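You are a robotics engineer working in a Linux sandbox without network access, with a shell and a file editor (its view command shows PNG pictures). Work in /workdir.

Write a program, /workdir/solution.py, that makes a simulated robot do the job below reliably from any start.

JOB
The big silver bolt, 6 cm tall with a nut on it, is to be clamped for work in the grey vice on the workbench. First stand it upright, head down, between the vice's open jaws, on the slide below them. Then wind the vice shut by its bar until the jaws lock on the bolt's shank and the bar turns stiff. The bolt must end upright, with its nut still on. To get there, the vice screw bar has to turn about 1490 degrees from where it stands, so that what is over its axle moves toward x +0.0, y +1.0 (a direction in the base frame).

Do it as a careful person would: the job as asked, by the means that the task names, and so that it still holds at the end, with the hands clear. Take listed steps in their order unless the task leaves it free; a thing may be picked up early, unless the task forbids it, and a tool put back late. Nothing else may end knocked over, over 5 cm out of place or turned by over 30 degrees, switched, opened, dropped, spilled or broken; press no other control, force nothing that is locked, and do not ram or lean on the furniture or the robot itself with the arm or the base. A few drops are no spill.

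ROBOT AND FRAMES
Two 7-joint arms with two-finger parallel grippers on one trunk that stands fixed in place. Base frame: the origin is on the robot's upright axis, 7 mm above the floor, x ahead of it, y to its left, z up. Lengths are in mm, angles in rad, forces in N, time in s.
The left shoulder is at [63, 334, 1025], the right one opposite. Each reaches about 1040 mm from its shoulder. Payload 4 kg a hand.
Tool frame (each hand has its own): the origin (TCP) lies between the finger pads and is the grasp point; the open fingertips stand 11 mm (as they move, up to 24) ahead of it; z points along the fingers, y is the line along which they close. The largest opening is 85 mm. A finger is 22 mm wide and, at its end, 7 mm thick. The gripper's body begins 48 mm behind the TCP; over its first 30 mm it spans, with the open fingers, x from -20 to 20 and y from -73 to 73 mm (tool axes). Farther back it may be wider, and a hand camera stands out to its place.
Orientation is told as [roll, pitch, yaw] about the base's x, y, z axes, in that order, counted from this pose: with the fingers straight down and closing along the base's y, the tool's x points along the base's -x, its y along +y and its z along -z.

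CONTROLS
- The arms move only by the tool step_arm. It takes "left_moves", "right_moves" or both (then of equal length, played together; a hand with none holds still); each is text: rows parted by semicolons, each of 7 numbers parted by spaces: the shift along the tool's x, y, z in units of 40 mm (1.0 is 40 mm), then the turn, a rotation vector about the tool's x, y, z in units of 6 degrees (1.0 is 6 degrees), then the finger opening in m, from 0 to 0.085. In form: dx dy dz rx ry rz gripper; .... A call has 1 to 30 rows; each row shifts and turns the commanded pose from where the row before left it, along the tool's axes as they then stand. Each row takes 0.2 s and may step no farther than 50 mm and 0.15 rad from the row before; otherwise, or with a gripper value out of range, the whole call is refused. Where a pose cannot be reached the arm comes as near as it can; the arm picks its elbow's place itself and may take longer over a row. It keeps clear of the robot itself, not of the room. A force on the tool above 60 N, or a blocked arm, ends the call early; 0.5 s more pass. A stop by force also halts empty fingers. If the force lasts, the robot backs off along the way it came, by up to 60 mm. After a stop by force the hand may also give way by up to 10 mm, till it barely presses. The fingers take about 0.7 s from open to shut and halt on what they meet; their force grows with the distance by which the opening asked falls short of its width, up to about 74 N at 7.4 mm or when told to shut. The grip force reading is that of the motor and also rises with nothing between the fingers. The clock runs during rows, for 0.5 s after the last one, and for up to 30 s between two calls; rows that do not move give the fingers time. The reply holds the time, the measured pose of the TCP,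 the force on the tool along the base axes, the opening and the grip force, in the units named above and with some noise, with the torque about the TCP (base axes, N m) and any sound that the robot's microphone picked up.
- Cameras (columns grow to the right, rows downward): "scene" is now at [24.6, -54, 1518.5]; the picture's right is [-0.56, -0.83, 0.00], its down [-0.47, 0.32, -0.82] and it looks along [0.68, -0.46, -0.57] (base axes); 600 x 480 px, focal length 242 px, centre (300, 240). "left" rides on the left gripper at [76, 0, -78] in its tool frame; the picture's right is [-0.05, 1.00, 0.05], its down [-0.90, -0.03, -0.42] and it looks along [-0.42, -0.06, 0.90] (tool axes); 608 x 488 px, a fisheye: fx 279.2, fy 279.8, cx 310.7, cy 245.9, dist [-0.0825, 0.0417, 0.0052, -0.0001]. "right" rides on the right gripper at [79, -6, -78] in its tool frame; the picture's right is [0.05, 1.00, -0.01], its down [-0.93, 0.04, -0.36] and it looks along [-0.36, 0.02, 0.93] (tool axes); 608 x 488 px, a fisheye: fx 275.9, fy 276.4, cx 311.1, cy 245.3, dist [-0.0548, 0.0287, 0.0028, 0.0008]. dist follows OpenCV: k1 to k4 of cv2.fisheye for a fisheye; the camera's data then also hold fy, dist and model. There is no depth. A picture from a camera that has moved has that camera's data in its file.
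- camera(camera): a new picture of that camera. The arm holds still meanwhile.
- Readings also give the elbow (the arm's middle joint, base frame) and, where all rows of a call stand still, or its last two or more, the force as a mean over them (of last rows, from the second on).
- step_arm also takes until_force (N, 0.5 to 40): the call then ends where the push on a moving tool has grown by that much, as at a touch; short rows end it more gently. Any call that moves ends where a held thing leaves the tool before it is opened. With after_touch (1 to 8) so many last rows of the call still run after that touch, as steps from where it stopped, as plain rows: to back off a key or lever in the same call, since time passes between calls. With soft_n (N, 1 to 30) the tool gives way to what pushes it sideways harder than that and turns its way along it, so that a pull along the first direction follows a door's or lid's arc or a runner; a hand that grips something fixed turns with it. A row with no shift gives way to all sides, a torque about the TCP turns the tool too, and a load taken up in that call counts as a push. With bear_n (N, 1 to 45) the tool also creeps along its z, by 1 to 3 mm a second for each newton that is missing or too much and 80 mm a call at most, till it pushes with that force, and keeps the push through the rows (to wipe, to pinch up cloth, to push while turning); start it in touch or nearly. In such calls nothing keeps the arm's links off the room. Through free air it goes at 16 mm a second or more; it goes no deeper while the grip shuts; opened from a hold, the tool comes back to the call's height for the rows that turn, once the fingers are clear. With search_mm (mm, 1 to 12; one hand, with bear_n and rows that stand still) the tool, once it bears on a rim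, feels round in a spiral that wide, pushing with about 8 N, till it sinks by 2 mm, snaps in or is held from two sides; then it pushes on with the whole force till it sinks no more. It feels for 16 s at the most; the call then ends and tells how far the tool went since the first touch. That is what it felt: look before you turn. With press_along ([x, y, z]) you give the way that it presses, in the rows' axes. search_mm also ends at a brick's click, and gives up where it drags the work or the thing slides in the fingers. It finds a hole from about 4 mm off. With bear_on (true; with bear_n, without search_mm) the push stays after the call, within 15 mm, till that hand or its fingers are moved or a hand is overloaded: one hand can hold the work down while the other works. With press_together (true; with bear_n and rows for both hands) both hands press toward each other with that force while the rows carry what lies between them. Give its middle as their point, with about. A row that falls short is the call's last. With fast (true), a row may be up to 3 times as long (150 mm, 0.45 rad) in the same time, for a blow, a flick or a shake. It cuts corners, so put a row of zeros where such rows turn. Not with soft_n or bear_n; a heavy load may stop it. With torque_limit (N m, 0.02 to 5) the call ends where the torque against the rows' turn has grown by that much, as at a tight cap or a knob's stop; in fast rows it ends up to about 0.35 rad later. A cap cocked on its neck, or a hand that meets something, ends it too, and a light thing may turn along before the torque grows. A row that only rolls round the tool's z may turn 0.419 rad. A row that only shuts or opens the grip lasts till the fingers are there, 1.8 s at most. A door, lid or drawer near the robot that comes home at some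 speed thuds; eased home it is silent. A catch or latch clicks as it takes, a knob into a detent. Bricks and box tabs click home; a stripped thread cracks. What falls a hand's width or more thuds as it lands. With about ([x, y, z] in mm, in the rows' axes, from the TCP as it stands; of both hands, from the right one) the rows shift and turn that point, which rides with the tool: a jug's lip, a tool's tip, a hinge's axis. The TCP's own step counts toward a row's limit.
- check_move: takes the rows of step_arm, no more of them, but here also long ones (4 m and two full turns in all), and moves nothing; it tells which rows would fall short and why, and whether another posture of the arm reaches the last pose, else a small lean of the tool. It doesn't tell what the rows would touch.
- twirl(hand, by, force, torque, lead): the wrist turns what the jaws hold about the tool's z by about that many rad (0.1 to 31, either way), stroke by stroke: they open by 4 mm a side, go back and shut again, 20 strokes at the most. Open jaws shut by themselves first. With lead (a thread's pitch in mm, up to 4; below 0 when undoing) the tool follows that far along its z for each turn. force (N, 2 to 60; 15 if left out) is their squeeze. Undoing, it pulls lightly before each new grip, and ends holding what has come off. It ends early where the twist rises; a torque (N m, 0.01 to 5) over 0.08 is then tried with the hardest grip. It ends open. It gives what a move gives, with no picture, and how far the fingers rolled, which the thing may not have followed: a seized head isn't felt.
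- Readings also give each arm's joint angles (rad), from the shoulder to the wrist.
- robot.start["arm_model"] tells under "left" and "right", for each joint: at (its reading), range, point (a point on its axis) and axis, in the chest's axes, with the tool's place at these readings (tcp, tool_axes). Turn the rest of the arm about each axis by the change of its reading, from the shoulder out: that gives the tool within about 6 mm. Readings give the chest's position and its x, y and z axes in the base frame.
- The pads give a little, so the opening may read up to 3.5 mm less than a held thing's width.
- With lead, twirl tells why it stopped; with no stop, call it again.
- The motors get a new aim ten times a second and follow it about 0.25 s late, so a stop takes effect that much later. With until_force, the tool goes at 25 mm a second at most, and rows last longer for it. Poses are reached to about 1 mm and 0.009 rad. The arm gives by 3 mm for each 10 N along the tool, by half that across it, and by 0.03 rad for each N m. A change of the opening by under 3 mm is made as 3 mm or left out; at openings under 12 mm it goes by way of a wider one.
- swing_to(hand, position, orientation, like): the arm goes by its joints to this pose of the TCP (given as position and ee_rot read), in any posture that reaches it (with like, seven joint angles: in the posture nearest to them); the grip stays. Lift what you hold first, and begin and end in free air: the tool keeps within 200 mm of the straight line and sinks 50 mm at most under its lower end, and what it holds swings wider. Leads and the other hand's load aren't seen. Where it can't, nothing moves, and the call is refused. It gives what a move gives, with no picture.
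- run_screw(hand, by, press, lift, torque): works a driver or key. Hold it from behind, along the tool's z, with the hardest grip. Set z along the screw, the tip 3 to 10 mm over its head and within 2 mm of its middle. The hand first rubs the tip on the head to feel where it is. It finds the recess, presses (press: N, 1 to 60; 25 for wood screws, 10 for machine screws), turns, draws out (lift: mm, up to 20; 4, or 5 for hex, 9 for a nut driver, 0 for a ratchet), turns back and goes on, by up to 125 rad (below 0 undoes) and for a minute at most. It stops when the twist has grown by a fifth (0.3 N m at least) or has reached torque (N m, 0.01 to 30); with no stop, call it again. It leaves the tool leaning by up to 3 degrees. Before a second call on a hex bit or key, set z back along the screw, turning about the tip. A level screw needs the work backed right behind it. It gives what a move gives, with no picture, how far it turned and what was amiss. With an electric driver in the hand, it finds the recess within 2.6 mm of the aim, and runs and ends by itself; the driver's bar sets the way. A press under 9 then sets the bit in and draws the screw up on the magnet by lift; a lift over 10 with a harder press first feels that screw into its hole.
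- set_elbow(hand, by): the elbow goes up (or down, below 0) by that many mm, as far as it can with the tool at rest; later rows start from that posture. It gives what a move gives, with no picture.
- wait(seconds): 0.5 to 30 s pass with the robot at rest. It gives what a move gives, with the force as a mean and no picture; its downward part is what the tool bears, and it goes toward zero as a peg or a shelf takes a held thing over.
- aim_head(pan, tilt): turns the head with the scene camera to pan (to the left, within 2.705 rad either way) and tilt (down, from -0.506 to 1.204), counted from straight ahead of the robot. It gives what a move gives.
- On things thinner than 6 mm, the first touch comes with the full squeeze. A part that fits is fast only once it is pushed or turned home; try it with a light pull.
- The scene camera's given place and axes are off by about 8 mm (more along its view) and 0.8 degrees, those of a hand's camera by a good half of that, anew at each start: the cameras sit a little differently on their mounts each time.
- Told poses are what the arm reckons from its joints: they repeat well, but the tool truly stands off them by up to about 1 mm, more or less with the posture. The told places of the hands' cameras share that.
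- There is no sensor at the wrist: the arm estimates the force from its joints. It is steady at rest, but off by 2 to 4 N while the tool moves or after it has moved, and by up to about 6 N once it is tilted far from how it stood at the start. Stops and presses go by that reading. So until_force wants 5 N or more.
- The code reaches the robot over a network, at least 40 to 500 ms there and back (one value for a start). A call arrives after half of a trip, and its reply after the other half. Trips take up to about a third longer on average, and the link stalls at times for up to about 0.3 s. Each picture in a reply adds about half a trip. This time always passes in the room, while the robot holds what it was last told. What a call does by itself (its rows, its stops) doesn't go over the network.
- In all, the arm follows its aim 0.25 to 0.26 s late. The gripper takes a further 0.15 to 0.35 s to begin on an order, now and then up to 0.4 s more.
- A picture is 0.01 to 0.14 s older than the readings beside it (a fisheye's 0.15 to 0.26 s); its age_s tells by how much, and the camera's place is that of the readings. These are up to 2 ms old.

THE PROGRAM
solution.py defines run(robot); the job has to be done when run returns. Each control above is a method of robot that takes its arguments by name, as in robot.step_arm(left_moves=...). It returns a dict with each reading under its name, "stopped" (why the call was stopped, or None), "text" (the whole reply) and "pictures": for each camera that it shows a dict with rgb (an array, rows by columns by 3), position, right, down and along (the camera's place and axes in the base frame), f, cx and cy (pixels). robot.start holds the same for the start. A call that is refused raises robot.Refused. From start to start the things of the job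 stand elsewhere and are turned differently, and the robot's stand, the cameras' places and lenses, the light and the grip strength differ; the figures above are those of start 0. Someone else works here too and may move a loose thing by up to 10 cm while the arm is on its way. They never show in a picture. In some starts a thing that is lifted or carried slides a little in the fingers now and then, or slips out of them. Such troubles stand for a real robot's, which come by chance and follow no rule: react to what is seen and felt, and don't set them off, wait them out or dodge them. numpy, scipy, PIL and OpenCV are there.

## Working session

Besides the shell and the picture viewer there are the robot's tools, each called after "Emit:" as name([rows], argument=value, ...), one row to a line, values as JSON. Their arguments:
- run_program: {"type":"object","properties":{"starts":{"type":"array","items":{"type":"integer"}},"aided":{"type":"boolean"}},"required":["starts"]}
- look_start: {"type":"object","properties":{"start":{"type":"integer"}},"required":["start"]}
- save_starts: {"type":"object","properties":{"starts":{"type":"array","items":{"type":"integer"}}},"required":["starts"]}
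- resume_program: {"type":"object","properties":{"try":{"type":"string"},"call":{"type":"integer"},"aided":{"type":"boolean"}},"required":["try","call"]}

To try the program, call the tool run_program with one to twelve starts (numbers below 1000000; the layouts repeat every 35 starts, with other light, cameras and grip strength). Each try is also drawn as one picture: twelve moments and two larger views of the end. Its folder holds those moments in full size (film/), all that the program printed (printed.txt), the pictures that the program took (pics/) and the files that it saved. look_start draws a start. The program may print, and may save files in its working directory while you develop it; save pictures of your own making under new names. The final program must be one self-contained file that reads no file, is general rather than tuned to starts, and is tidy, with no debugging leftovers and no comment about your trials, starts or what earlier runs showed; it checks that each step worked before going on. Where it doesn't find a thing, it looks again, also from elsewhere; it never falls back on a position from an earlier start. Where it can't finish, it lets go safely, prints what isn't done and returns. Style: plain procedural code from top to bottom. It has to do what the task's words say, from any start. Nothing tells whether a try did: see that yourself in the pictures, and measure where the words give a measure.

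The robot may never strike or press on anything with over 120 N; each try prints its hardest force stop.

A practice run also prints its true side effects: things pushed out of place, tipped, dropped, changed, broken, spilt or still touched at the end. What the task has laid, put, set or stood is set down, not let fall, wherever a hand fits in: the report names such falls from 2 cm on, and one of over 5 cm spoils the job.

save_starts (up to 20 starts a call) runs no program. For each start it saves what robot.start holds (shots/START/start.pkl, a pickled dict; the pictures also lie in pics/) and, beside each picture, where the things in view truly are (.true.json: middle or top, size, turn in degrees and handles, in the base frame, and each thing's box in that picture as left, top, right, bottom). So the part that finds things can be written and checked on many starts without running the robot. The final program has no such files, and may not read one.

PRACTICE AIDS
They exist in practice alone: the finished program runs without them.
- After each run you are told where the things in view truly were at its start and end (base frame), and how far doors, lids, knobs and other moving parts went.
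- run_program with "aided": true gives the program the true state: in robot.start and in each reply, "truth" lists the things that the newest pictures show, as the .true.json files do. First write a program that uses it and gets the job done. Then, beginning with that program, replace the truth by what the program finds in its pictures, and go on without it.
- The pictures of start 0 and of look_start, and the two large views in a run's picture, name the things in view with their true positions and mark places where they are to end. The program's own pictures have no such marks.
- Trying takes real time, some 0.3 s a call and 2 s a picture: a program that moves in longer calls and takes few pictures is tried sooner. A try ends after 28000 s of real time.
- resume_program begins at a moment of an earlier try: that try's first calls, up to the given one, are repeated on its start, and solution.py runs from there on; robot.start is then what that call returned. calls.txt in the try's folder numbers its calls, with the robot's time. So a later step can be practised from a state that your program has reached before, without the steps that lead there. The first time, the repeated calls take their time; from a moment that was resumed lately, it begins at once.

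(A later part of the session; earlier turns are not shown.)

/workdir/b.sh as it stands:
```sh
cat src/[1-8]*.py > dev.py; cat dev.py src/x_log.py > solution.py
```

```bash
cd /workdir && cat src/30_pictures.py src/35_vice.py
```

```text
# ---------------------------------------------------------------- pictures

def fisheye_radius(picture, angles):
    return angles * np.polyval([*picture["dist"][::-1], 1], angles * angles)


def project(view, points):
    picture, seen = view.picture, (points - view.place) @ view.axes
    if "dist" in picture:
        off_axis = np.hypot(seen[..., 0], seen[..., 1]) + 1e-9
        scale = fisheye_radius(picture, np.minimum(np.arctan2(off_axis, seen[..., 2]), 1.6)) / off_axis
    else:
        scale = 1 / np.maximum(seen[..., 2], 1)
    focal = [picture["f"], picture.get("fy", picture["f"])]
    return seen[..., :2] * scale[..., None] * focal + [picture["cx"], picture["cy"]]


def sight_lines(picture, pixels):
    """Unit rays of a fisheye's pixels, in the camera's axes."""
    flat = (pixels - [picture["cx"], picture["cy"]]) / [picture["f"], picture["fy"]]
    table = np.linspace(0, 1.6, 1000)
    angles = np.interp(np.linalg.norm(flat, axis=1), fisheye_radius(picture, table), table)
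    return np.column_stack([unit(flat) * np.sin(angles)[:, None], np.cos(angles)])


def sample(image, pixels):
    return ndimage.map_coordinates(image, [pixels[..., 1], pixels[..., 0]], order=1)


def make_view(camera, picture, pose=None, opening=None):
    """A picture with its log brightness, its tints free of colour cast, and fields of doubled edge angles."""
    rgb = np.asarray(picture["rgb"], np.float32)
    brightness = np.log(rgb.mean(2) + 20)
    tint = cv2.GaussianBlur(np.log(rgb + 20) - brightness[..., None], (0, 0), 1.2)
    tint -= np.median(tint[(rgb.min(2) > 50) & (rgb.max(2) < 245)], axis=0)
    colour = np.ptp(tint, axis=2)
    white = 1.25 + (brightness - np.percentile(brightness, 95)) / 0.55 - 3 * np.maximum(colour - 0.1, 0)
    slope = ndimage.gaussian_filter(brightness, 0.9, (0, 1)) + 1j * ndimage.gaussian_filter(brightness, 0.9, (1, 0))
    edges = slope ** 2 / (np.abs(slope) + 0.005) / (np.abs(slope) + 0.04)
    told = np.array(picture["position"], float), np.column_stack([picture[k] for k in ("right", "down", "along")])
    return SimpleNamespace(camera=camera, picture=picture, told=told, place=told[0], axes=told[1], pose=pose,
                           opening=opening, rgb=rgb, brightness=ndimage.gaussian_filter(brightness, 1.2),
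                           tint=tint, colour=colour, white=np.clip(white, 0, 1),
                           edges={"sharp": edges, "blurred": ndimage.gaussian_filter(edges, 2.0)})


def mounted(view, mount):
    """The camera's place and axes, given its shift and turn on its bracket."""
    place, axes = view.told
    return place + axes @ mount[:3], axes @ Rotation.from_rotvec(mount[3:]).as_matrix()


def look(job, camera):
    job.now = job.robot.wait(seconds=0.5)
    picture = job.robot.camera(camera=camera)["pictures"][camera]
    if camera not in HANDS:
        return make_view(camera, picture)
    view = make_view(camera, picture, measured_pose(job, camera), job.now[camera + "_opening"])
    view.place, view.axes = mounted(view, job.mount.get(camera, np.zeros(6)))
    return view


def find_mount(views):
    """How a hand's camera truly sits: so that sight lines to features that the views share meet."""
    sift = cv2.SIFT_create(contrastThreshold=0.02)
    features = [sift.detectAndCompute(view.rgb.mean(2).astype(np.uint8), None) for view in views]
    matches = []
    for i, j in itertools.combinations([k for k, (spots, _) in enumerate(features) if len(spots) > 10], 2):
        for best, second in cv2.BFMatcher().knnMatch(features[i][1], features[j][1], k=2):
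            a, b = features[i][0][best.queryIdx].pt, features[j][0][best.trainIdx].pt
            if best.distance < 0.7 * second.distance and math.dist(a, b) > 3 \
                    and math.dist(views[i].place, views[j].place) > 25:
                matches.append((i, j, *a, *b))
    if len(matches) < 60:
        return None
    matches = np.array(matches)
    first, second = matches[:, :2].T.astype(int)
    rays = [sight_lines(views[0].picture, matches[:, k:k + 2] - 0.25) for k in (2, 4)]
    spread = np.array([5, 5, 8, 0.01, 0.01, 0.01])

    def misses(mount):
        places, axes = map(np.array, zip(*[mounted(view, mount) for view in views]))
        a, b = np.einsum("nij,nj->ni", axes[first], rays[0]), np.einsum("nij,nj->ni", axes[second], rays[1])
        normals = np.cross(unit(places[first] - places[second]), [a, b])
        pixels = views[0].picture["f"] * (normals[0] * b).sum(1) / np.sqrt((normals ** 2).sum((0, 2)))
        return np.concatenate([pixels, 0.3 * mount / spread])

    mount = np.zeros(6)
    for tolerance in (4, 1, 0.4):
        mount = least_squares(misses, mount, loss="cauchy", f_scale=tolerance, x_scale=spread).x
    return mount


def edge_support(view, points, directions, field):
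    """From -1 to 1: how well the picture shows an edge at each point that runs in its direction."""
    pixels = project(view, points)
    along = unit(project(view, points + directions) - pixels) @ [1, 1j]
    return -(sample(view.edges[field], pixels) * np.conj(along) ** 2).real


def in_sight(view, points):
    """Whether each point is in the picture, and not behind the camera's own hand."""
    pixels = project(view, points)
    seen = ((pixels > 8) & (pixels < np.array(view.brightness.shape[::-1]) - 8)).all(-1)
    if view.pose:
        place, axes = view.pose
        seen &= unit(points - view.place) @ view.axes[:, 2] > 0.5
        seen &= ~hidden((view.place - place) @ axes, (points - place) @ axes, hand_blocks(view.opening)[:9])
    return seen


# ---------------------------------------------------------------- finding the vice

def placed(poses, points):
    """Points of the vice's frame for rows of (x, y, z, yaw)."""
    ahead, left = level(poses[:, 3])[:, None], level(poses[:, 3] + math.pi / 2)[:, None]
    return poses[:, None, :3] + points[..., :1] * ahead + points[..., 1:2] * left + points[..., 2:] * UP


def vice_support(views, poses, edges, field):
    points, directions = placed(poses, edges[0]), placed(poses * [0, 0, 0, 1], edges[1])
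    return np.mean([edge_support(view, points, directions, field).mean(1) for view in views], 0)


def bench_edge_contrast(views, lines):
    """For rows of (distance, height, yaw): along how much of that line white bench lies behind it, but not before."""
    poses = np.column_stack([lines[:, :1] * level(lines[:, 2])[:, :2], lines[:, 1:]])
    total = 0
    for view in views:
        behind, before = (project(view, placed(poses, grid([BENCH_EDGE + side], range(-1000, 1001, 50), [BENCH_Z])))
                          for side in (14, -14))
        step = np.clip(sample(view.brightness, behind) - sample(view.brightness, before), -0.4, 0.4)
        total += (step * sample(view.white, behind) * (sample(view.brightness, before) > 0)).mean(1)
    return total


def vice_candidates(views):
    """Rough poses of dark grey things with a vice's edges on the bench's rim, the likeliest first."""
    lines = grid(range(100, 1000, 12), range(860, 981, 20), np.radians(np.arange(-120, 120, 1.5)))
    scores = in_parts(lambda rows: bench_edge_contrast(views, rows), lines)
    poses, rims = [], []
    for index in peaks(lines * [1, 0, 600], scores, 150, 3):
        (distance, height, yaw), rim = climb(lambda rows: bench_edge_contrast(views, rows), lines[index], [6, 10, 0.01])
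        places = ([distance, 0, height] + grid(range(-30, 31, 5), range(-900, 901, 5), range(-30, 31, 10))) @ turn(UP, yaw).T
        poses.extend([*place, yaw] for place in places if np.linalg.norm(place[:2]) < 1050)
        rims.extend([rim] * (len(poses) - len(rims)))

    def likeness(rows):
        base = placed(rows, grid([10, 50, 90], [-70, -50, 50, 70], [-48]))
        beside = placed(rows, grid([10, 50, 90], [-140, -110, 110, 140], [BENCH_Z]))
        return sum(in_sight(view, rows[:, :3]) * (
            sample(view.white, project(view, beside)).mean(1)
            - sample(view.white + 2 * view.colour, project(view, base)).mean(1)
            + 2 * vice_support([view], rows, FIXED_EDGES, "sharp")) for view in views)

    poses = np.array(poses)
    scores = in_parts(likeness, poses) * np.sqrt(np.maximum(rims, 0))
    print('cand', np.round(scores[peaks(poses[:, :2], scores, 150, 3)], 2))  #DBG
    return poses[peaks(poses[:, :2], scores, 150, 3)]


def measure_gap(views, vice, gaps):
    """The likeliest of these openings of the jaws, and how well the pictures bear it out."""
    poses = np.array([[*from_vice(vice, [-gap, 0, 0]), vice.yaw] for gap in gaps])
    support = vice_support(views, poses, MOVING_EDGES, "sharp")
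    return gaps[support.argmax()], support.max()


def fit_vice(views, rough):
    """The vice whose edges best fit close views, near a rough pose. None if it isn't there."""
    shifts = grid(range(-24, 25, 3), range(-24, 25, 4), range(-24, 25, 6)) @ turn(UP, rough[3]).T
    poses = rough + np.array([[*shift, yaw] for shift in shifts for yaw in (-0.04, 0, 0.04)])
    scores = vice_support(views, poses, FIXED_EDGES, "blurred")
    fits = [climb(lambda rows: vice_support(views, rows, FIXED_EDGES, "sharp"), poses[index], [1, 1, 2, 0.012])
            for index in peaks(poses[:, :3], scores, 5, 5)]
    pose, support = max(fits, key=lambda fit: fit[1])
    vice = SimpleNamespace(origin=pose[:3], yaw=pose[3])
    vice.gap, jaw_support = measure_gap(views, vice, np.arange(5, 85, 0.25))
    print('fit', round(support, 2), round(jaw_support, 2), np.round(pose - rough, 2))  #DBG
    return vice if min(support, jaw_support) > 0.3 else None
```

```bash
cd /workdir && cat src/40_bolt.py src/50_plan.py
```

```text
# ---------------------------------------------------------------- finding the bolt

# A bolt's pose is (x, y, z, heading, tilt) in the vice's frame: the middle of its bare shank,
# and the way from head to tip.
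SHANK_MIDDLE = (NUT_TOP + BOLT_HEIGHT) / 2
RIM = np.radians(range(15, 360, 30))
# The parts of its outline, as rows of: height, radius, angle from the side that faces the camera,
# whether the outline runs round the bolt there, weight.
OUTLINE_PARTS = [grid(range(28, 58, 7), [SHANK / 2], [-math.pi / 2], [0], [7]),
                 grid(range(28, 58, 7), [SHANK / 2], [math.pi / 2], [0], [7]),
                 grid([4, 11, 19], [NUT_RADIUS], [-math.pi / 2, math.pi / 2], [0], [4]),
                 grid([BOLT_HEIGHT], [SHANK / 2 - 0.5], RIM, [1], [4]),
                 np.vstack([grid([NUT_TOP], [NUT_RADIUS - 0.5], RIM, [1], [2]),
                            grid([0], [NUT_RADIUS], RIM[np.cos(RIM) > 0], [1], [3])])]
OUTLINE = np.vstack(OUTLINE_PARTS)


def bolt_axes(poses):
    return level(poses[..., 3]) * np.sin(poses[..., 4:]) + UP * np.cos(poses[..., 4:])


def sees(view, vice, places):
    """Whether the view shows these points of the vice's frame."""
    return in_sight(view, from_vice(vice, places)) & ~hidden(to_vice(vice, view.place), places, vice_blocks(vice.gap))


def bolt_support(views, vice, poses, field, outline=OUTLINE):
    """How well the views that can see each pose show a bolt's outline there, with no strong colour inside it."""
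    middles, axes = from_vice(vice, poses[:, None, :3]), bolt_axes(poses[:, None]) @ turn(UP, vice.yaw).T
    height, radius, angle, on_rim, weight = outline.T[..., None]
    total, count = 0, 0
    for view in views:
        toward = unit(view.place - middles)
        side = unit(np.cross(axes, toward))
        outward = np.cos(angle) * np.cross(side, axes) + np.sin(angle) * side
        directions = np.where(on_rim, np.cross(axes, outward), axes)
        points = middles + (height - SHANK_MIDDLE) * axes + radius * outward
        shares = weight[:, 0] * np.sqrt(1.001 - (directions * toward).sum(2) ** 2)
        support = (shares * edge_support(view, points, directions, field)).sum(1) / shares.sum(1)
        colour = sample(view.colour, project(view, middles + axes * grid([-36, -24, -8, 10])))
        seen = sees(view, vice, poses[:, :3])
        total += seen * (support - 1.5 * np.maximum(colour - 0.09, 0).mean(1))
        count += seen
    return total / (0.7 * count + 0.3 * len(views))


def shank_contrast(views, vice, places):
    """How much the shank's width round each place is darker than its surroundings, and free of colour."""
    middles, total = from_vice(vice, places[:, None]), 0
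    for view in views:
        ring = level(RIM[::2]) @ view.axes.T
        inner, outer = project(view, middles + 5 * ring), project(view, middles + 20 * ring)
        darker = np.sort(sample(view.brightness, outer))[:, 2] - np.sort(sample(view.brightness, inner))[:, 1]
        total += np.clip(darker, -0.1, 0.4) - np.maximum(sample(view.colour, inner).mean(1) - 0.15, 0)
    return total


def fit_bolt(views, vice, pose):
    """The best pose near this one and its likeness to the bolt, in which the weakest part of the outline counts."""
    lying = pose[4] > 0
    pose, support = climb(lambda rows: bolt_support(views, vice, rows, "sharp"), pose,
                          [1.5, 1.5, 1.5 * lying, 0.1 * lying, 0.1 * lying], 3)
    if lying and (pose[2] < BENCH_Z + 4 or abs(math.cos(pose[4])) > 0.55):
        return pose, 0.0
    weakest = min(bolt_support(views, vice, pose[None], "sharp", part)[0] for part in OUTLINE_PARTS)
    return pose, support + 0.5 * weakest - 0.1 * lying


def bolt_candidates(views, vice, centre, reach):
    """Poses, with their likeness, of what may be the bolt standing or lying on the bench, the likeliest first."""
    spots = np.asarray(centre)[:2] + grid(*[np.arange(-reach, reach + 1, 3)] * 2)
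    spots = np.column_stack([spots, np.full(len(spots), BENCH_Z)])
    spots = spots[(spots[:, 0] > BENCH_EDGE - 20) & (clearance(spots[:, None], vice_blocks(vice.gap)) > 3)]
    found = []
    for height, ways in ((SHANK_MIDDLE, [(0, 0)]), (NUT_RADIUS - 1, np.radians(grid(range(0, 360, 15), [90])))):
        places = spots + height * UP
        contrast = in_parts(lambda rows: shank_contrast(views, vice, rows), places)
        poses = np.array([[*place, *way] for place in places[np.argsort(-contrast)[:16000 // len(ways)]] for way in ways])
        scores = in_parts(lambda rows: bolt_support(views, vice, rows, "blurred"), poses)
        found += [fit_bolt(views, vice, poses[index])
                  for index in peaks(np.hstack([poses[:, :3], 12 * bolt_axes(poses)]), scores, 15, 5)]
    return sorted(found, key=lambda fit: -fit[1])


def find_tip(views, vice):
    """The pose of a bolt that stands upright on the slide, found by its round tip between the jaws, or None."""
    def roundness(rows):
        points, directions = from_vice(vice, rows[:, None] + (SHANK / 2 - 0.5) * level(RIM)), level(RIM + vice.yaw)
        support = np.mean([edge_support(view, points, np.cross(UP, directions), "sharp") for view in views], 0)
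        return support.mean(1) - 0.5 * support.std(1)

    tips = grid(np.arange(-vice.gap + 2, -1), range(-24, 25), BOLT_HEIGHT + np.array([-3, 0, 3]))
    tip, support = climb(roundness, tips[roundness(tips).argmax()], [0.5, 0.5, 1], 2)
    print('tip', tip, round(support, 2))  #DBG
    return np.array([*tip[:2], SHANK_MIDDLE, 0, 0]) if support > 0.25 and abs(tip[2] - BOLT_HEIGHT) < 4 else None


# ---------------------------------------------------------------- the rest of the bench

def bottle_blocks(views, vice):
    """A box round the spray bottle, the tall thing near the vice, known by its green collar over a white neck."""
    spots = grid(range(0, 650, 6), range(-500, 500, 6), [BENCH_Z])
    neck, collar = grid([0], [0], [140, 160, 180]), 10 * level(RIM[::2]) + 218 * UP
    points = from_vice(vice, spots[:, None] + np.vstack([neck, collar]))
    green = sum(np.clip(sample(view.tint[..., 1] - view.tint[..., ::2].max(2), project(view, points)) / 0.2, 0, 1)
                for view in views)
    likeness = green[:, len(neck):].mean(1) - green[:, :len(neck)].mean(1)
    if likeness.max() < 1.5:
        return np.empty((0, 2, 3))
    return spots[likeness.argmax()] + [[[-50, -50, 0], [50, 50, 275]]]


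def bare_spots(views, vice, bolt):
    """Spots of the bench with nothing round them but the bolt, if that."""
    spots = grid(range(50, 400, 20), range(-500, 300, 20), [BENCH_Z])
    places = spots[:, None] + np.vstack([radius * level(RIM) for radius in (8, 22, 36)])
    white, count = 0, 0
    for view in views:
        seen = sees(view, vice, places)
        white += seen * sample(view.white, project(view, from_vice(vice, places)))
        count += seen
    under_bolt = np.linalg.norm(places[..., None, :] - bolt[:3] - bolt_axes(bolt) * grid([-32, -12, 8]), axis=-1)
    return spots[((white > 0.45 * count) | (under_bolt.min(2) < 22)).all(1)]


# ---------------------------------------------------------------- choosing poses

JOINT_ROOM = 0.1
CARRY_HEIGHT = JAW_TOP + 22     # of the bolt's head over the slide


def obstacles(job):
    bench = [[BENCH_EDGE, -2000, BENCH_Z - 40], [2000, 2000, BENCH_Z]]
    return np.vstack([vice_blocks(job.vice.gap), job.bottle, [bench]])


def least_room(job, hand, paths):
    """For each list of poses, the least room that the joints have; below 0 if they can't follow it."""
    joints, room = postures(job, hand, *(np.array([[pose[k] for pose in path] for path in paths]) for k in (0, 1)))
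    return np.where(np.abs(np.diff(joints, axis=1)).max((1, 2)) < 1.2, room.min(1), -1)


def swept_points(vice, poses, opening):
    points = hand_points(opening)
    return to_vice(vice, np.vstack([place + points @ axes.T for place, axes in poses]))


def viewpoints(job, target, distances, steepness):
    """Reachable poses over the jaws' level, as unlike as can be, whose camera looks at the target from that far."""
    hand, chosen = job.hand, []
    heading = bearing(target - shoulder(job, hand))
    axes = np.array([tool_axes(heading + side, lean, roll) for side, lean, roll in
                     grid(np.linspace(-1.2, 1.2, 9), np.linspace(0.1, 1.1, 6), (-0.6, 0, 0.6))])
    sight = axes @ unit([-0.26, 0, 0.97])
    unlike = 2 - sight[:, 2] - 0.1 * np.abs(axes[:, :, 1] @ level(heading))
    for distance in distances:
        eyes = target - distance * sight
        places = eyes - axes @ job.lens[hand]
        body = to_vice(job.vice, places[:, None] + hand_points(WIDE_OPEN) @ axes.transpose(0, 2, 1))
        joints, room = postures(job, hand, places, axes)
        good = (room > 1.5 * JOINT_ROOM) & (body[..., 2].min(1) > JAW_TOP + 35) \
            & (body[..., 0].max(1) < job.bottle[:, 0, 0].min(initial=400) - 50)
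        blind = hidden(to_vice(job.vice, target), to_vice(job.vice, eyes), obstacles(job))
        merit = unlike - 3 * blind - 3 * (-sight[:, 2] < steepness) - 2 * (joints[:, 1] < 0.15) - (np.abs(joints[:, 6]) > 2.3)
        if good.any():
            best = np.flatnonzero(good)[merit[good].argmax()]
            chosen.append((places[best], axes[best]))
            unlike = np.minimum(unlike, 0.5 * np.linalg.norm(axes - axes[best], axis=(1, 2))
                                + 1.5 * np.linalg.norm(sight - sight[best], axis=1))
    return sorted(chosen, key=lambda pose: pose[1][:, 1] @ level(heading))


def grip_offset(heading, lean):
    """From the standing bolt's top to the TCP: as deep a grip as lets the leaning fingers into the vice's gap."""
    width, cos, tan = 30.0, math.cos(lean), max(math.tan(lean), 1e-3)
    corner_depth = min(30.0, (width - 2 * PAD_HALF * cos) / tan)
    corner_ahead = (corner_depth * tan - 2 * PAD_HALF * cos) / 2
    corner = turn(UP, heading) @ [corner_ahead, 0, JAW_TOP - BOLT_HEIGHT - corner_depth]
    return corner - tool_axes(heading, lean) @ [-PAD_HALF, 0, FINGERTIP]


def standing_plan(vice, hand, top, heading, lean):
    """The way in (high, just short, around the shank), the lift, the carry, and the seat between the jaws."""
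    place, axes = top + grip_offset(heading, lean), tool_axes(heading, lean)
    seat = from_vice(vice, [-vice.gap / 2, 0, BOLT_HEIGHT]) + grip_offset(vice.yaw, lean), tool_axes(vice.yaw, lean)
    over = seat[0] + CARRY_HEIGHT * UP, seat[1]
    high = np.array([*place[:2], over[0][2]]), tool_axes(heading, lean + 0.14 * (lean > 0.3))
    return SimpleNamespace(hand=hand, opening=46, way_in=[high, (place - 50 * axes[:, 2], axes), (place, axes)],
                           lift=[(place + 20 * UP, axes), high], carry=between(high, over, 4), seat=seat)


def best_plan(job, plans, costs):
    """The cheapest of the plans that the arm can follow with the hand clear of things."""
    costs = np.array(costs, float)
    for hand in HANDS:
        own = [index for index, plan in enumerate(plans) if plan.hand == hand]
        if own:
            rooms = least_room(job, hand, [plans[k].way_in + plans[k].lift + plans[k].carry + [plans[k].seat] for k in own])
            costs[own] += np.where(rooms > JOINT_ROOM, 0.5 * (hand != job.hand) - 0.6 * np.minimum(rooms, 0.35), np.inf)
    best, least = None, np.inf
    for index in np.argsort(costs):
        plan = plans[index]
        if costs[index] >= least:
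            break
        high, short, around = plan.way_in
        body = np.vstack([swept_points(job.vice, [high] + between(high, short, 3) + between(short, around, 3), plan.opening),
                          swept_points(job.vice, plan.lift + plan.carry, SHANK)])
        at_seat = swept_points(job.vice, [plan.seat], plan.opening)
        clear = min(clearance(body, vice_blocks(job.vice.gap)), clearance(body, job.bottle) / 3, 20)
        cost = costs[index] + 6 / max(clear, 1) - 0.3
        if clear > 3 and cost < least and clearance(np.vstack([body, at_seat]), obstacles(job)) > 2:
            best, least = plan, cost
            plan.info = round(clear, 1)  #DBG
    return best


def plan_into_vice(job, bolt):
    """How to take the standing bolt by its shank and stand it between the jaws."""
    top = from_vice(job.vice, bolt[:3]) + (BOLT_HEIGHT - SHANK_MIDDLE) * UP
    plans, costs = [], []
    for hand in HANDS:
        for side, lean in grid(np.radians(range(-180, 180, 15)), np.radians(range(0, 57, 4))):
            if level(job.vice.yaw + side) @ unit(top - shoulder(job, hand)) > 0:
                plans.append(standing_plan(job.vice, hand, top, job.vice.yaw + side, lean))
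                plans[-1].way = np.degrees([side, lean]).round()  #DBG
                costs.append(abs(lean - 0.15) + 0.1 * abs(side))
    return best_plan(job, plans, costs)


def lying_grips(vice, bolt):
    """Poses with the fingers across the lying bolt's shank and their tips just over the bench, each with its cost."""
    middle, axis = from_vice(vice, bolt[:3]), turn(UP, vice.yaw) @ bolt_axes(bolt)
    grips = []
    for slant, roll, flip in grid(np.radians(range(-45, 56, 10)), (-0.3, 0, 0.3), (-1, 1)):
        across = turn(axis, roll) @ unit(np.cross(UP, axis))
        along = turn(across, slant) @ np.cross(across, axis)
        axes = np.column_stack([np.cross(flip * across, along), flip * across, along])
        place = middle - FINGERTIP * along
        spare = swept_points(vice, [(place, axes)], 2 * SHANK)[:, 2].min() - BENCH_Z - 4
        depth = min(spare / -along[2], 10)
        if depth + PAD_HALF * abs(math.tan(slant)) > 2.5:
            grips.append((abs(slant - 0.5) + 2 * abs(roll), (place + depth * along, axes)))
    return grips


def plan_onto_bench(job, bolt, views):
    """How to stand the lying bolt up on a bare spot or, failing that, to lay it where that can be done."""
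    vice, plans, costs = job.vice, [], []
    middle, axis = from_vice(vice, bolt[:3]), turn(UP, vice.yaw) @ bolt_axes(bolt)
    upright = turn(np.cross(axis, UP), math.acos(axis[2]))
    spots = bare_spots(views, vice, bolt)
    spots = from_vice(vice, spots[clearance(spots[:, None], obstacles(job)[:-1]) > 45])
    for hand in HANDS:
        home = shoulder(job, hand)
        spot_costs = np.linalg.norm(spots - middle, axis=1) / 300 + np.maximum(np.linalg.norm(spots - home, axis=1), 600) / 150
        for grip_cost, (place, axes) in lying_grips(vice, bolt):
            raised = place + 60 * UP, axes
            way_in = [(place + 110 * UP - 70 * axes[:, 2] + 30 * unit(home - place), axes), (place - 50 * axes[:, 2], axes), (place, axes)]
            if not len(spots) or least_room(job, hand, [way_in + [raised]])[0] < JOINT_ROOM:
                continue
            for index, heading, stand in itertools.product(peaks(spots, -spot_costs, 90, 3), np.radians(range(-180, 180, 30)), (True, False)):
                change = turn(UP, heading) @ (upright if stand else np.eye(3))
                seat = spots[index] + (SHANK_MIDDLE if stand else NUT_RADIUS) * UP + change @ (place - middle), change @ axes
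                if seat[1][2, 2] < -0.15:
                    over = seat[0] + (25 if stand else 55) * UP, seat[1]
                    plans.append(SimpleNamespace(hand=hand, opening=2 * SHANK, way_in=way_in, lift=[raised],
                                                 carry=between(raised, over, 6), seat=seat))
                    plans[-1].way = (stand, round(grip_cost, 2), round(heading, 1), to_vice(vice, spots[index]).round(), seat[1][2].round(2))  #DBG
                    awkward = abs(unit(spots[index] - home) @ change @ axis + 0.5)
                    costs.append(grip_cost + spot_costs[index] + 0.15 * abs(heading) + (0 if stand else 4 + awkward))
    return best_plan(job, plans, costs)


def stroke_poses(vice, gap, lean, begin):
    """One half turn with shut fingers: the way down beside the bar, and the arc that sweeps it over the top."""
    axes = tool_axes(vice.yaw, lean)
    angles = np.radians(np.linspace(begin, 103, 24))
    ahead = np.interp(angles, [0, 1.2], [16 * math.tan(lean), 0])
    arc = np.column_stack([BAR_X - gap + ahead, BAR_REACH * np.sin(angles) - 20,
                           SCREW_Z + BAR_REACH * np.cos(angles) - 16])
    beside = arc[0] - [0, 9, 0]
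    tips = [[beside[0], beside[1], JAW_TOP + 25], beside, *arc]
    poses = [(tip - FINGERTIP * axes[:, 2], axes) for tip in from_vice(vice, tips)]
    return poses[:2], poses[2:]


def plan_strokes(job):
    """The hand and lean for winding that leave the joints the most room."""
    options = []
    for hand, lean in itertools.product(HANDS, np.radians([15, 20, 25, 30, 35])):
        paths = [sum(stroke_poses(job.vice, gap, lean, -90), []) for gap in (job.vice.gap, SHANK - 3)]
        room = least_room(job, hand, paths).min()
        if room > 0.02:
            options.append((0.5 * abs(lean - 0.35) - min(room, 0.3) - 0.1 * (hand == job.hand), hand, lean))
    return min(options)[1:] if options else None
```

```bash
cd /workdir && cat src/60_look.py src/70_work.py src/x_log.py
```

```text
# ---------------------------------------------------------------- getting about and looking

def lift_clear(job, hand):
    place = job.aim[hand][0]
    return move(job, hand, place + UP * max(0, shoulder(job, hand)[2] + 165 - place[2]))


def rest_pose(job, hand):
    """High in front of the shoulder, from where the hand's camera overlooks the bench."""
    home = shoulder(job, hand)
    return home + [320, 0, 215], tool_axes(-0.3 * np.sign(home[1]), 0.8)


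def travel(job, goal):
    """Take the empty working hand through free air: in a straight line, else by its joints, drawn back if need be."""
    hand = job.hand

    def margin(poses):
        body = swept_points(job.vice, poses, WIDE_OPEN)
        return min(clearance(body, obstacles(job)), clearance(body, job.bottle) / 2)

    for back in np.array([[0, 0, 0], [-30, 0, 50], [0, 0, 130], [-130, 0, 80]]) @ turn(UP, job.vice.yaw).T:
        start = job.aim[hand]
        first, last = (start[0] + back, start[1]), (goal[0] + back, goal[1])
        ends, room = postures(job, hand, [first[0], last[0]], [first[1], last[1]])
        if room[1] < 0 or room[0] == -1 and back.any():
            continue
        drift = job.now[hand + "_joint angles"] - postures(job, hand, *start)[0]
        places, axes = forward(job, hand, np.linspace(ends[0] + drift, ends[1], 12))[:2]
        line = np.linspace(first[0], last[0], 12)
        joints, room = postures(job, hand, line, axes)
        smooth = room.min() > 0.03 and joints[:, 1].min() > 0.03 and np.abs([drift, *np.diff(joints, axis=0)]).max() < 0.8
        if smooth and margin(zip(line, axes)) > min(20, margin([start, goal]) - 3):
            if follow(job, hand, [first, *zip(line[1:-1], axes[1:-1]), last, goal]):
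                return True
        elif margin(zip(places, axes)) > min(40, margin([start, goal]) + 10):
            print('swing', back.round(), round(room.min(), 2), round(joints[:, 1].min(), 2), np.abs(drift).max().round(2))  #DBG
            if follow(job, hand, [first]) and swing(job, hand, *last) and follow(job, hand, [goal]):
                return True
    print('no way')  #DBG
    return False


def park(job):
    if not travel(job, rest_pose(job, job.hand)):
        lift_clear(job, job.hand)


def tour(job, target, distances, steepness=0.0):
    """Views of a point of the vice's frame, taken with the working hand."""
    job.grip[job.hand] = WIDE_OPEN
    return [look(job, job.hand) for pose in viewpoints(job, from_vice(job.vice, target), distances, steepness)
            if travel(job, pose)]


def survey(job, hand):
    """Make this the working hand; measure its camera's mount, and with that the vice. None if that fails."""
    if job.hand not in (None, hand):
        park(job)
    job.hand = hand
    views = tour(job, [10, 0, JAW_TOP + 5], (400, 200, 330, 210, 330, 250))
    mount = find_mount(views)
    if mount is None:
        return None
    job.mount[hand] = mount
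    for view in views:
        view.place, view.axes = mounted(view, mount)
    vice = fit_vice(views, np.array([*job.vice.origin, job.vice.yaw])) or fit_vice(views, vice_candidates(views)[0])
    if vice is None:
        return None
    job.vice = vice
    return views


def find_vice(job):
    """Find and measure the vice; the close views of it, or None."""
    overview = [look(job, camera) for camera in ("scene", *HANDS)]
    for pans in ((), (-0.9, 0.0, 0.9)):
        for pan in pans:
            job.now = job.robot.aim_head(pan=pan, tilt=0.8)
            overview.append(look(job, "scene"))
        for pose in vice_candidates(overview)[:2]:
            job.vice = SimpleNamespace(origin=pose[:3], yaw=pose[3], gap=60.0)
            job.bottle = bottle_blocks(overview, job.vice)
            behind = from_vice(job.vice, [120, 0, 0])
            views = survey(job, min(HANDS, key=lambda hand: math.dist(shoulder(job, hand), behind)))
            if views:
                job.bottle = bottle_blocks(overview + views, job.vice)
                return views
            park(job)
    return None


def find_bolt(job, spots):
    """Look at each spot of the bench in turn, and more closely at what may be the bolt. Its pose and the views."""
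    spots, visited = list(spots), []
    while spots and len(visited) < 10:
        spot = np.array(spots.pop(0)[:2])
        if all(math.dist(spot, other) > 40 for other in visited):
            visited.append(spot)
            views = tour(job, [*spot, BENCH_Z + 25], (250, 290, 270, 310))
            found = bolt_candidates(views, job.vice, spot, 220) if len(views) > 1 else []
            print('bolt', spot, len(views), [(np.round(p, 1).tolist(), round(float(s), 2)) for p, s in found[:4]])  #DBG
            if found and found[0][1] > 0.25 and math.dist(found[0][0][:2], spot) < 90:
                return found[0][0], views
            spots[:0] = [pose for pose, support in found[:2] if support > 0.2]
    return None, []


def bolt_between_jaws(job):
    """The pose of the bolt if it stands upright on the slide, else None."""
    views = tour(job, [-job.vice.gap / 2, 0, BOLT_HEIGHT], (165, 175, 185), 0.85)
    return find_tip(views, job.vice) if views else None, views


# ---------------------------------------------------------------- standing the bolt in the vice

def holds_bolt(job):
    return job.grip[job.hand] == 0 and job.now[job.hand + "_opening"] > SHANK - 5


def take_bolt(job, plan, bolt):
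    """Close the fingers on the shank, if the bolt is still where it was seen."""
    hand = job.hand
    high, short, around = plan.way_in
    job.grip[hand] = plan.opening
    if not travel(job, high):
        return False
    for pose in (short, around):
        if not follow(job, hand, [pose], until_force=10):
            break
        seen, support = fit_bolt([look(job, hand)], job.vice, bolt)
        print('check', np.round(seen - bolt, 1), round(support, 2))  #DBG
        if support < 0.1 or math.dist(seen[:2], bolt[:2]) > 4.5:
            break
    else:
        if SHANK - 4 < set_grip(job, hand, 0) < SHANK + 2:
            return True
        set_grip(job, hand, plan.opening)
    follow(job, hand, [short, high] if job.aim[hand][0][2] < short[0][2] else [high], step=15)
    return False


def set_down(job, seat):
    """Lower the held bolt till it bears on something at about the height of its seat."""
    hand = job.hand
    place, axes = seat
    move(job, hand, place + 6 * UP, axes, until_force=8)
    for _ in range(4):
        before = job.aim[hand][0][2]
        if not holds_bolt(job) or move(job, hand, place - 8 * UP, axes, step=1.5, until_force=6):
            return False
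        if before - job.aim[hand][0][2] < 2:
            break
    print('seated', np.round(job.aim[hand][0] - place, 1))  #DBG
    return holds_bolt(job) and job.aim[hand][0][2] < place[2] + 28


def let_go(job, opening):
    """Open the fingers and draw them up to above the jaws' level."""
    hand = job.hand
    set_grip(job, hand, opening)
    place = job.aim[hand][0]
    rise = max(0, JAW_TOP + 65 - to_vice(job.vice, place)[2])
    follow(job, hand, [(place + min(rise, 40) * UP, job.aim[hand][1])], step=10)
    move(job, hand, place + rise * UP)


def transfer(job, plan):
    """Carry the held bolt to its seat and leave it there. False if it got away or could not be seated."""
    hand = job.hand
    carried = follow(job, hand, plan.lift, step=5) and holds_bolt(job) and follow(job, hand, plan.carry, step=18)
    seated = carried and holds_bolt(job) and set_down(job, plan.seat)
    if not seated and holds_bolt(job):
        follow(job, hand, (plan.carry[::-1] if carried else []) + plan.lift[::-1], step=15)
        set_down(job, plan.way_in[-1])
    let_go(job, 40)
    return seated


def stand_bolt(job, views):
    """Stand the bolt between the jaws. Returns what went wrong, or None."""
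    spots = [pose for pose, _ in bolt_candidates(views, job.vice, [200, 0], 330)[:3]]
    elsewhere = list(grid([170, 380], [-120, 80, -330])) + [[50, -200], [50, 130]]
    bolt = None
    for _ in range(10):
        if bolt is None:
            bolt, views = find_bolt(job, spots + elsewhere)
        if bolt is None:
            return "the bolt is not to be found on the bench"
        plan = plan_onto_bench(job, bolt, views) if bolt[4] else plan_into_vice(job, bolt)
        if plan is None:
            return "the bolt is where neither hand can take it"
        print('plan', plan.hand, plan.way, plan.info)  #DBG
        spots, target, bolt = [bolt], bolt, None
        if plan.hand != job.hand:
            if not survey(job, plan.hand):
                return "the other hand could not make out the vice"
        elif take_bolt(job, plan, target):
            seated = transfer(job, plan)
            under_hand = to_vice(job.vice, job.aim[job.hand][0])
            print('transfer', seated, under_hand.round())  #DBG
            spots = [under_hand]
            if math.hypot(*under_hand[:2]) < 120:
                bolt, views = bolt_between_jaws(job)
                if seated and bolt is not None and abs(bolt[1]) < 9:
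                    return None
    return "the bolt could not be stood between the jaws"


# ---------------------------------------------------------------- winding

def wind_shut(job):
    """Turn the bar by half turns until it is stiff. Returns what went wrong, or None."""
    choice = plan_strokes(job)
    if choice is None:
        return "the bar is out of reach"
    hand, lean = choice
    if hand != job.hand and not survey(job, hand):
        return "the winding hand could not make out the vice"
    vice, begin = job.vice, -90
    job.grip[hand] = 0
    if not travel(job, stroke_poses(vice, vice.gap, lean, begin)[0][0]):
        return "the hand could not get to the bar"
    for _ in range(math.ceil((vice.gap - SHANK) / (SCREW_LEAD / 2)) + 6):
        down, arc = stroke_poses(vice, vice.gap, lean, begin)
        there = (follow(job, hand, down[:1]) or travel(job, down[0])) and follow(job, hand, down[1:], until_force=15)
        swept = there and follow(job, hand, arc, until_force=15)
        stiff = there and bool(job.now["stopped"])
        x, y, z = to_vice(vice, job.aim[hand][0])
        top = to_vice(vice, down[0][0])[2]
        follow(job, hand, [(place, down[0][1]) for place in from_vice(vice, [[x, y - 3, z + 10], [x, y - 3, top], [x, 0, top]])])
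        gap, support = measure_gap([look(job, hand)], vice, vice.gap + np.arange(-5.5, 1.6, 0.25))
        print('stroke', swept, stiff, np.round([y, z]), gap, round(support, 2), job.now[hand + '_joint angles'])  #DBG
        vice.gap = gap if support > 0.2 else vice.gap - swept * SCREW_LEAD / 2
        if stiff and vice.gap < SHANK + 1.5:
            return None
        begin = -66 if swept else -90
    return "the bar did not turn stiff with the jaws on the shank"


# ---------------------------------------------------------------- the job

def do_job(job):
    """Returns what is left undone, or None."""
    for hand in HANDS:
        lift_clear(job, hand)
    for hand in sorted(HANDS, key=lambda hand: -job.aim[hand][0][1] * shoulder(job, hand)[1]):
        swing(job, hand, *rest_pose(job, hand))
    views = find_vice(job)
    if views is None:
        return "the vice was not found, so the bolt is not clamped"
    trouble = stand_bolt(job, views)
    if trouble:
        return trouble + "; it is not in the vice, and the vice is not wound shut"
    trouble = wind_shut(job)
    if trouble:
        return trouble + "; the bolt is in the vice, but not clamped"
    if bolt_between_jaws(job)[0] is None:
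        return "the vice is wound tight, but the bolt is not seen upright in it"
    return None


def run(robot):
    job = SimpleNamespace(robot=robot, now=robot.start, hand=None, vice=None, bottle=None, mount={}, aim={}, lens={},
                          grip=dict.fromkeys(HANDS, WIDE_OPEN))
    for hand in HANDS:
        place, axes = job.aim[hand] = measured_pose(job, hand)
        job.lens[hand] = (robot.start["pictures"][hand]["position"] - place) @ axes
    trouble = do_job(job)
    if job.hand:
        park(job)
    print(f"Not done: {trouble}." if trouble else "Done: the bolt stands clamped in the vice.")


import pickle, sys, inspect, time, traceback
_run, _look, _take = run, look, take_reply
_log, _T = [], {}
class _R:
    def __init__(s, r): s.r = r
    def __getattr__(s, k): return getattr(s.r, k)
    def camera(s, camera):
        s.last = s.r.camera(camera=camera); return s.last
def look(job, camera):
    v = _look(job, camera); r = job.robot.last
    names = [f.function for f in inspect.stack()[1:5]]
    tag = [n for n in names if n not in ('tour', '<listcomp>')][0]
    truth = r.get('truth')
    _log.append(dict(pic=dict(r['pictures'][camera]), cam=camera, truth=truth, tag=tag, now={k: x for k, x in job.now.items() if k not in ('pictures', 'truth')},
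                     vice=job.vice and dict(vars(job.vice)), mount=dict(job.mount), bottle=job.bottle))
    _T.update({t['name']: t for t in truth or []})
    if job.vice and 'axle bolt' in _T and tag != 'survey':
        b = _T['axle bolt']; print('   ', tag, job.now['clock'], 'true bolt', to_vice(job.vice, b['centre']).round(1), b['tilt'], 'bar', _T['vice screw bar']['now'], to_vice(job.vice, _T['vice screw bar']['handles'][0]).round(1))
    return v
def take_reply(job, hand, reply, place, axes):
    ok = _take(job, hand, reply, place, axes)
    if not ok: print('   !', [f.function for f in inspect.stack()[1:4]], reply['clock'], (reply['stopped'] or '')[:90], (job.aim[hand][0] - place).round(1), job.vice and to_vice(job.vice, job.aim[hand][0]).round(), reply[hand + '_wrist_force'], reply[hand + '_opening'], '' if reply['stopped'] else reply[hand + '_joint angles'])
    return ok
def run(robot):
    out = sys.stdout; sys.stdout = open('out.txt', 'w'); np.set_printoptions(suppress=True, legacy='1.25')
    try: _run(_R(robot))
    except Exception: traceback.print_exc(file=sys.stdout); raise
    finally:
        sys.stdout.close(); sys.stdout = out; pickle.dump(_log, open('log.pkl', 'wb'))
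        print(open('out.txt').read().split('\n')[-2])
```

```bash
cd /workdir && sh b.sh && python -c "import ast;ast.parse(open('solution.py').read())" && cat t13.py && cat data.py && cat show.py && cat t18.py && ls runs | tail -30
```

```text
from data import *
from dev import *
import time,os
np.set_printoptions(suppress=True,precision=1)
if not os.path.exists('m2.pkl'): pickle.dump({d:find_mount(views_of(load(d)[0],'survey,high,lost')) for d in OLD},open('m2.pkl','wb'))
M=pickle.load(open('m2.pkl','rb'))
def true_bolt(T,v):
    b=np.array(T['axle bolt']['centre']);a=unit(b-T['axle nut']['centre']) if T['axle bolt']['tilt']>5 else UP
    return to_vice(v,b+11.5*a),a@turn(UP,v.yaw)
for d in OLD:
    L,v=load(d)
    for tag in ('survey','lost'):
        S=views_of(L,tag,M[d])
        if not S: continue
        b,a=true_bolt(S[-1].T,v);t=time.time()
        F=bolt_candidates(S,v,[200,-80],260)
        print(d,tag,round(time.time()-t,1),b,F[0][0][:3]-b,round(math.degrees(math.acos(min(1,bolt_axes(F[0][0])@a)))),[(round(float(s),2),int(np.linalg.norm(p[:3]-b)),'L' if p[4] else 'S') for p,s in F[:4]])
import pickle,glob,re,numpy as np
from types import SimpleNamespace
def load(d):
    L=pickle.load(open(f'runs/{d}/log.pkl','rb'));T={}
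    for l in L[::-1]: T.update({t['name']:t for t in l['truth'] or []})
    for l in L:
        T.update({t['name']:t for t in l['truth'] or []}); l['T']=dict(T)
    bar=L[0]['T']['vice screw bar'];a=np.array(bar['axis']);yaw=np.arctan2(a[1],a[0])
    v=SimpleNamespace(origin=np.array(bar['handles'][0])+[113.7*np.cos(yaw),113.7*np.sin(yaw),16],yaw=yaw,gap=40.)
    return L,v
OLD=['007_start22','007_start9']+[f'008_start{s}' for s in (0,1,3,5,7,10,14,15,17,20,23,25)]
def views_of(L,tags,mount=None):
    import dev
    V=[]
    for l in L:
        if l['tag'] in tags.split(','):
            c=l['cam'];job=SimpleNamespace(now=l['now'])
            w=dev.make_view(c,l['pic']) if c=='scene' else dev.make_view(c,l['pic'],dev.measured_pose(job,c),l['now'][c+'_opening'])
            if mount is not None: w.place,w.axes=dev.mounted(w,mount[c] if isinstance(mount,dict) else mount)
            w.T=l.get('T'); V.append(w)
    return V
def true_bolt(T,v):
    import dev
    b=np.array(T['axle bolt']['centre']);a=dev.unit(b-T['axle nut']['centre']) if T['axle bolt']['tilt']>5 else dev.UP
    return dev.to_vice(v,b+11.5*a),a@dev.turn(dev.UP,v.yaw)
def sets(runs):
    """view sets with one true bolt pose"""
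    M=pickle.load(open('m2.pkl','rb'))
    for d in runs:
        L,v=load(d)
        if d in M:
            for tag in ('survey','lost'):
                S=views_of(L,tag,M[d])
                if S: yield d,tag,S,v
        else:
            g=[];m=L[-1]['mount']
            for l in L+[dict(tag='')]:
                if g and (l['tag']!=g[0]['tag'] or len(g)==(6 if l['tag']=='survey' else 4)):
                    if len(g)>2: yield d,g[0]['tag'],views_of(g,g[0]['tag'],m),v
                    g=[]
                if l['tag'] in('survey','find_bolt'): g.append(l)
import sys,pickle,glob,cv2
from mont import mont
ims=[];lab=[]
for a in sys.argv[3:]:
    d,tags=a.split(':'); L=pickle.load(open(f'runs/{d}/log.pkl','rb'))
    for i,l in enumerate(L):
        if l['tag'] in tags.split(',') or str(i) in tags.split(','): ims.append(l['pic']['rgb'][...,::-1].copy());lab.append(f"{d} {i} {l['tag']}")
mont(ims,'v/a.png',int(sys.argv[1]),float(sys.argv[2]),lab)
from dev import *
import dev,time,pickle,sys
from t4 import layout
np.set_printoptions(suppress=True,precision=2,legacy='1.25')
rng=np.random.default_rng(1)
def mk(s):
    d=pickle.load(open(f'shots/{s}/start.pkl','rb'))
    O,V,th=layout(s); vice=SimpleNamespace(origin=O+17.7*V[:,0],yaw=bearing(V[:,0]),gap=40.)
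    job=SimpleNamespace(robot=SimpleNamespace(start=d),now=d,lens={h:np.array([77,0,-78.]) for h in HANDS},vice=vice,hand='left')
    b=to_vice(vice,th['spray bottle']['centre'])*[1,1,0]+BENCH_Z*UP if 'spray bottle' in th else np.array([420,-200,BENCH_Z]);job.bottle=b+np.array([[[-50,-50,0],[50,50,275]]])
    return job,th
def spots(views,vice,bolt):
    g=grid(range(50,270,20),range(-140,130,20),[BENCH_Z]);return np.vstack([g,grid([50,70,90],[-260,-280],[BENCH_Z])])
dev.bare_spots=spots
if __name__=='__main__':
  for s in map(int,sys.argv[1:]):
    job,th=mk(s);b=to_vice(job.vice,th['axle bolt']['centre']);t=time.time();r=''
    for h in range(0,360,45):
        p=plan_onto_bench(job,np.r_[b[:2]+25*level(math.radians(h))[:2],-50,math.radians(h),math.pi/2],[])
        r+='-' if p is None else 'SL'[not p.way[0]]
    print(s,b.round(),r,round(time.time()-t))
003_start4
004_start4
005_start4
006_start17
007_start22
007_start9
008_start0
008_start1
008_start10
008_start14
008_start15
008_start17
008_start20
008_start23
008_start25
008_start3
008_start5
008_start7
009_start0
010_start3
011_start20
011_start23
```

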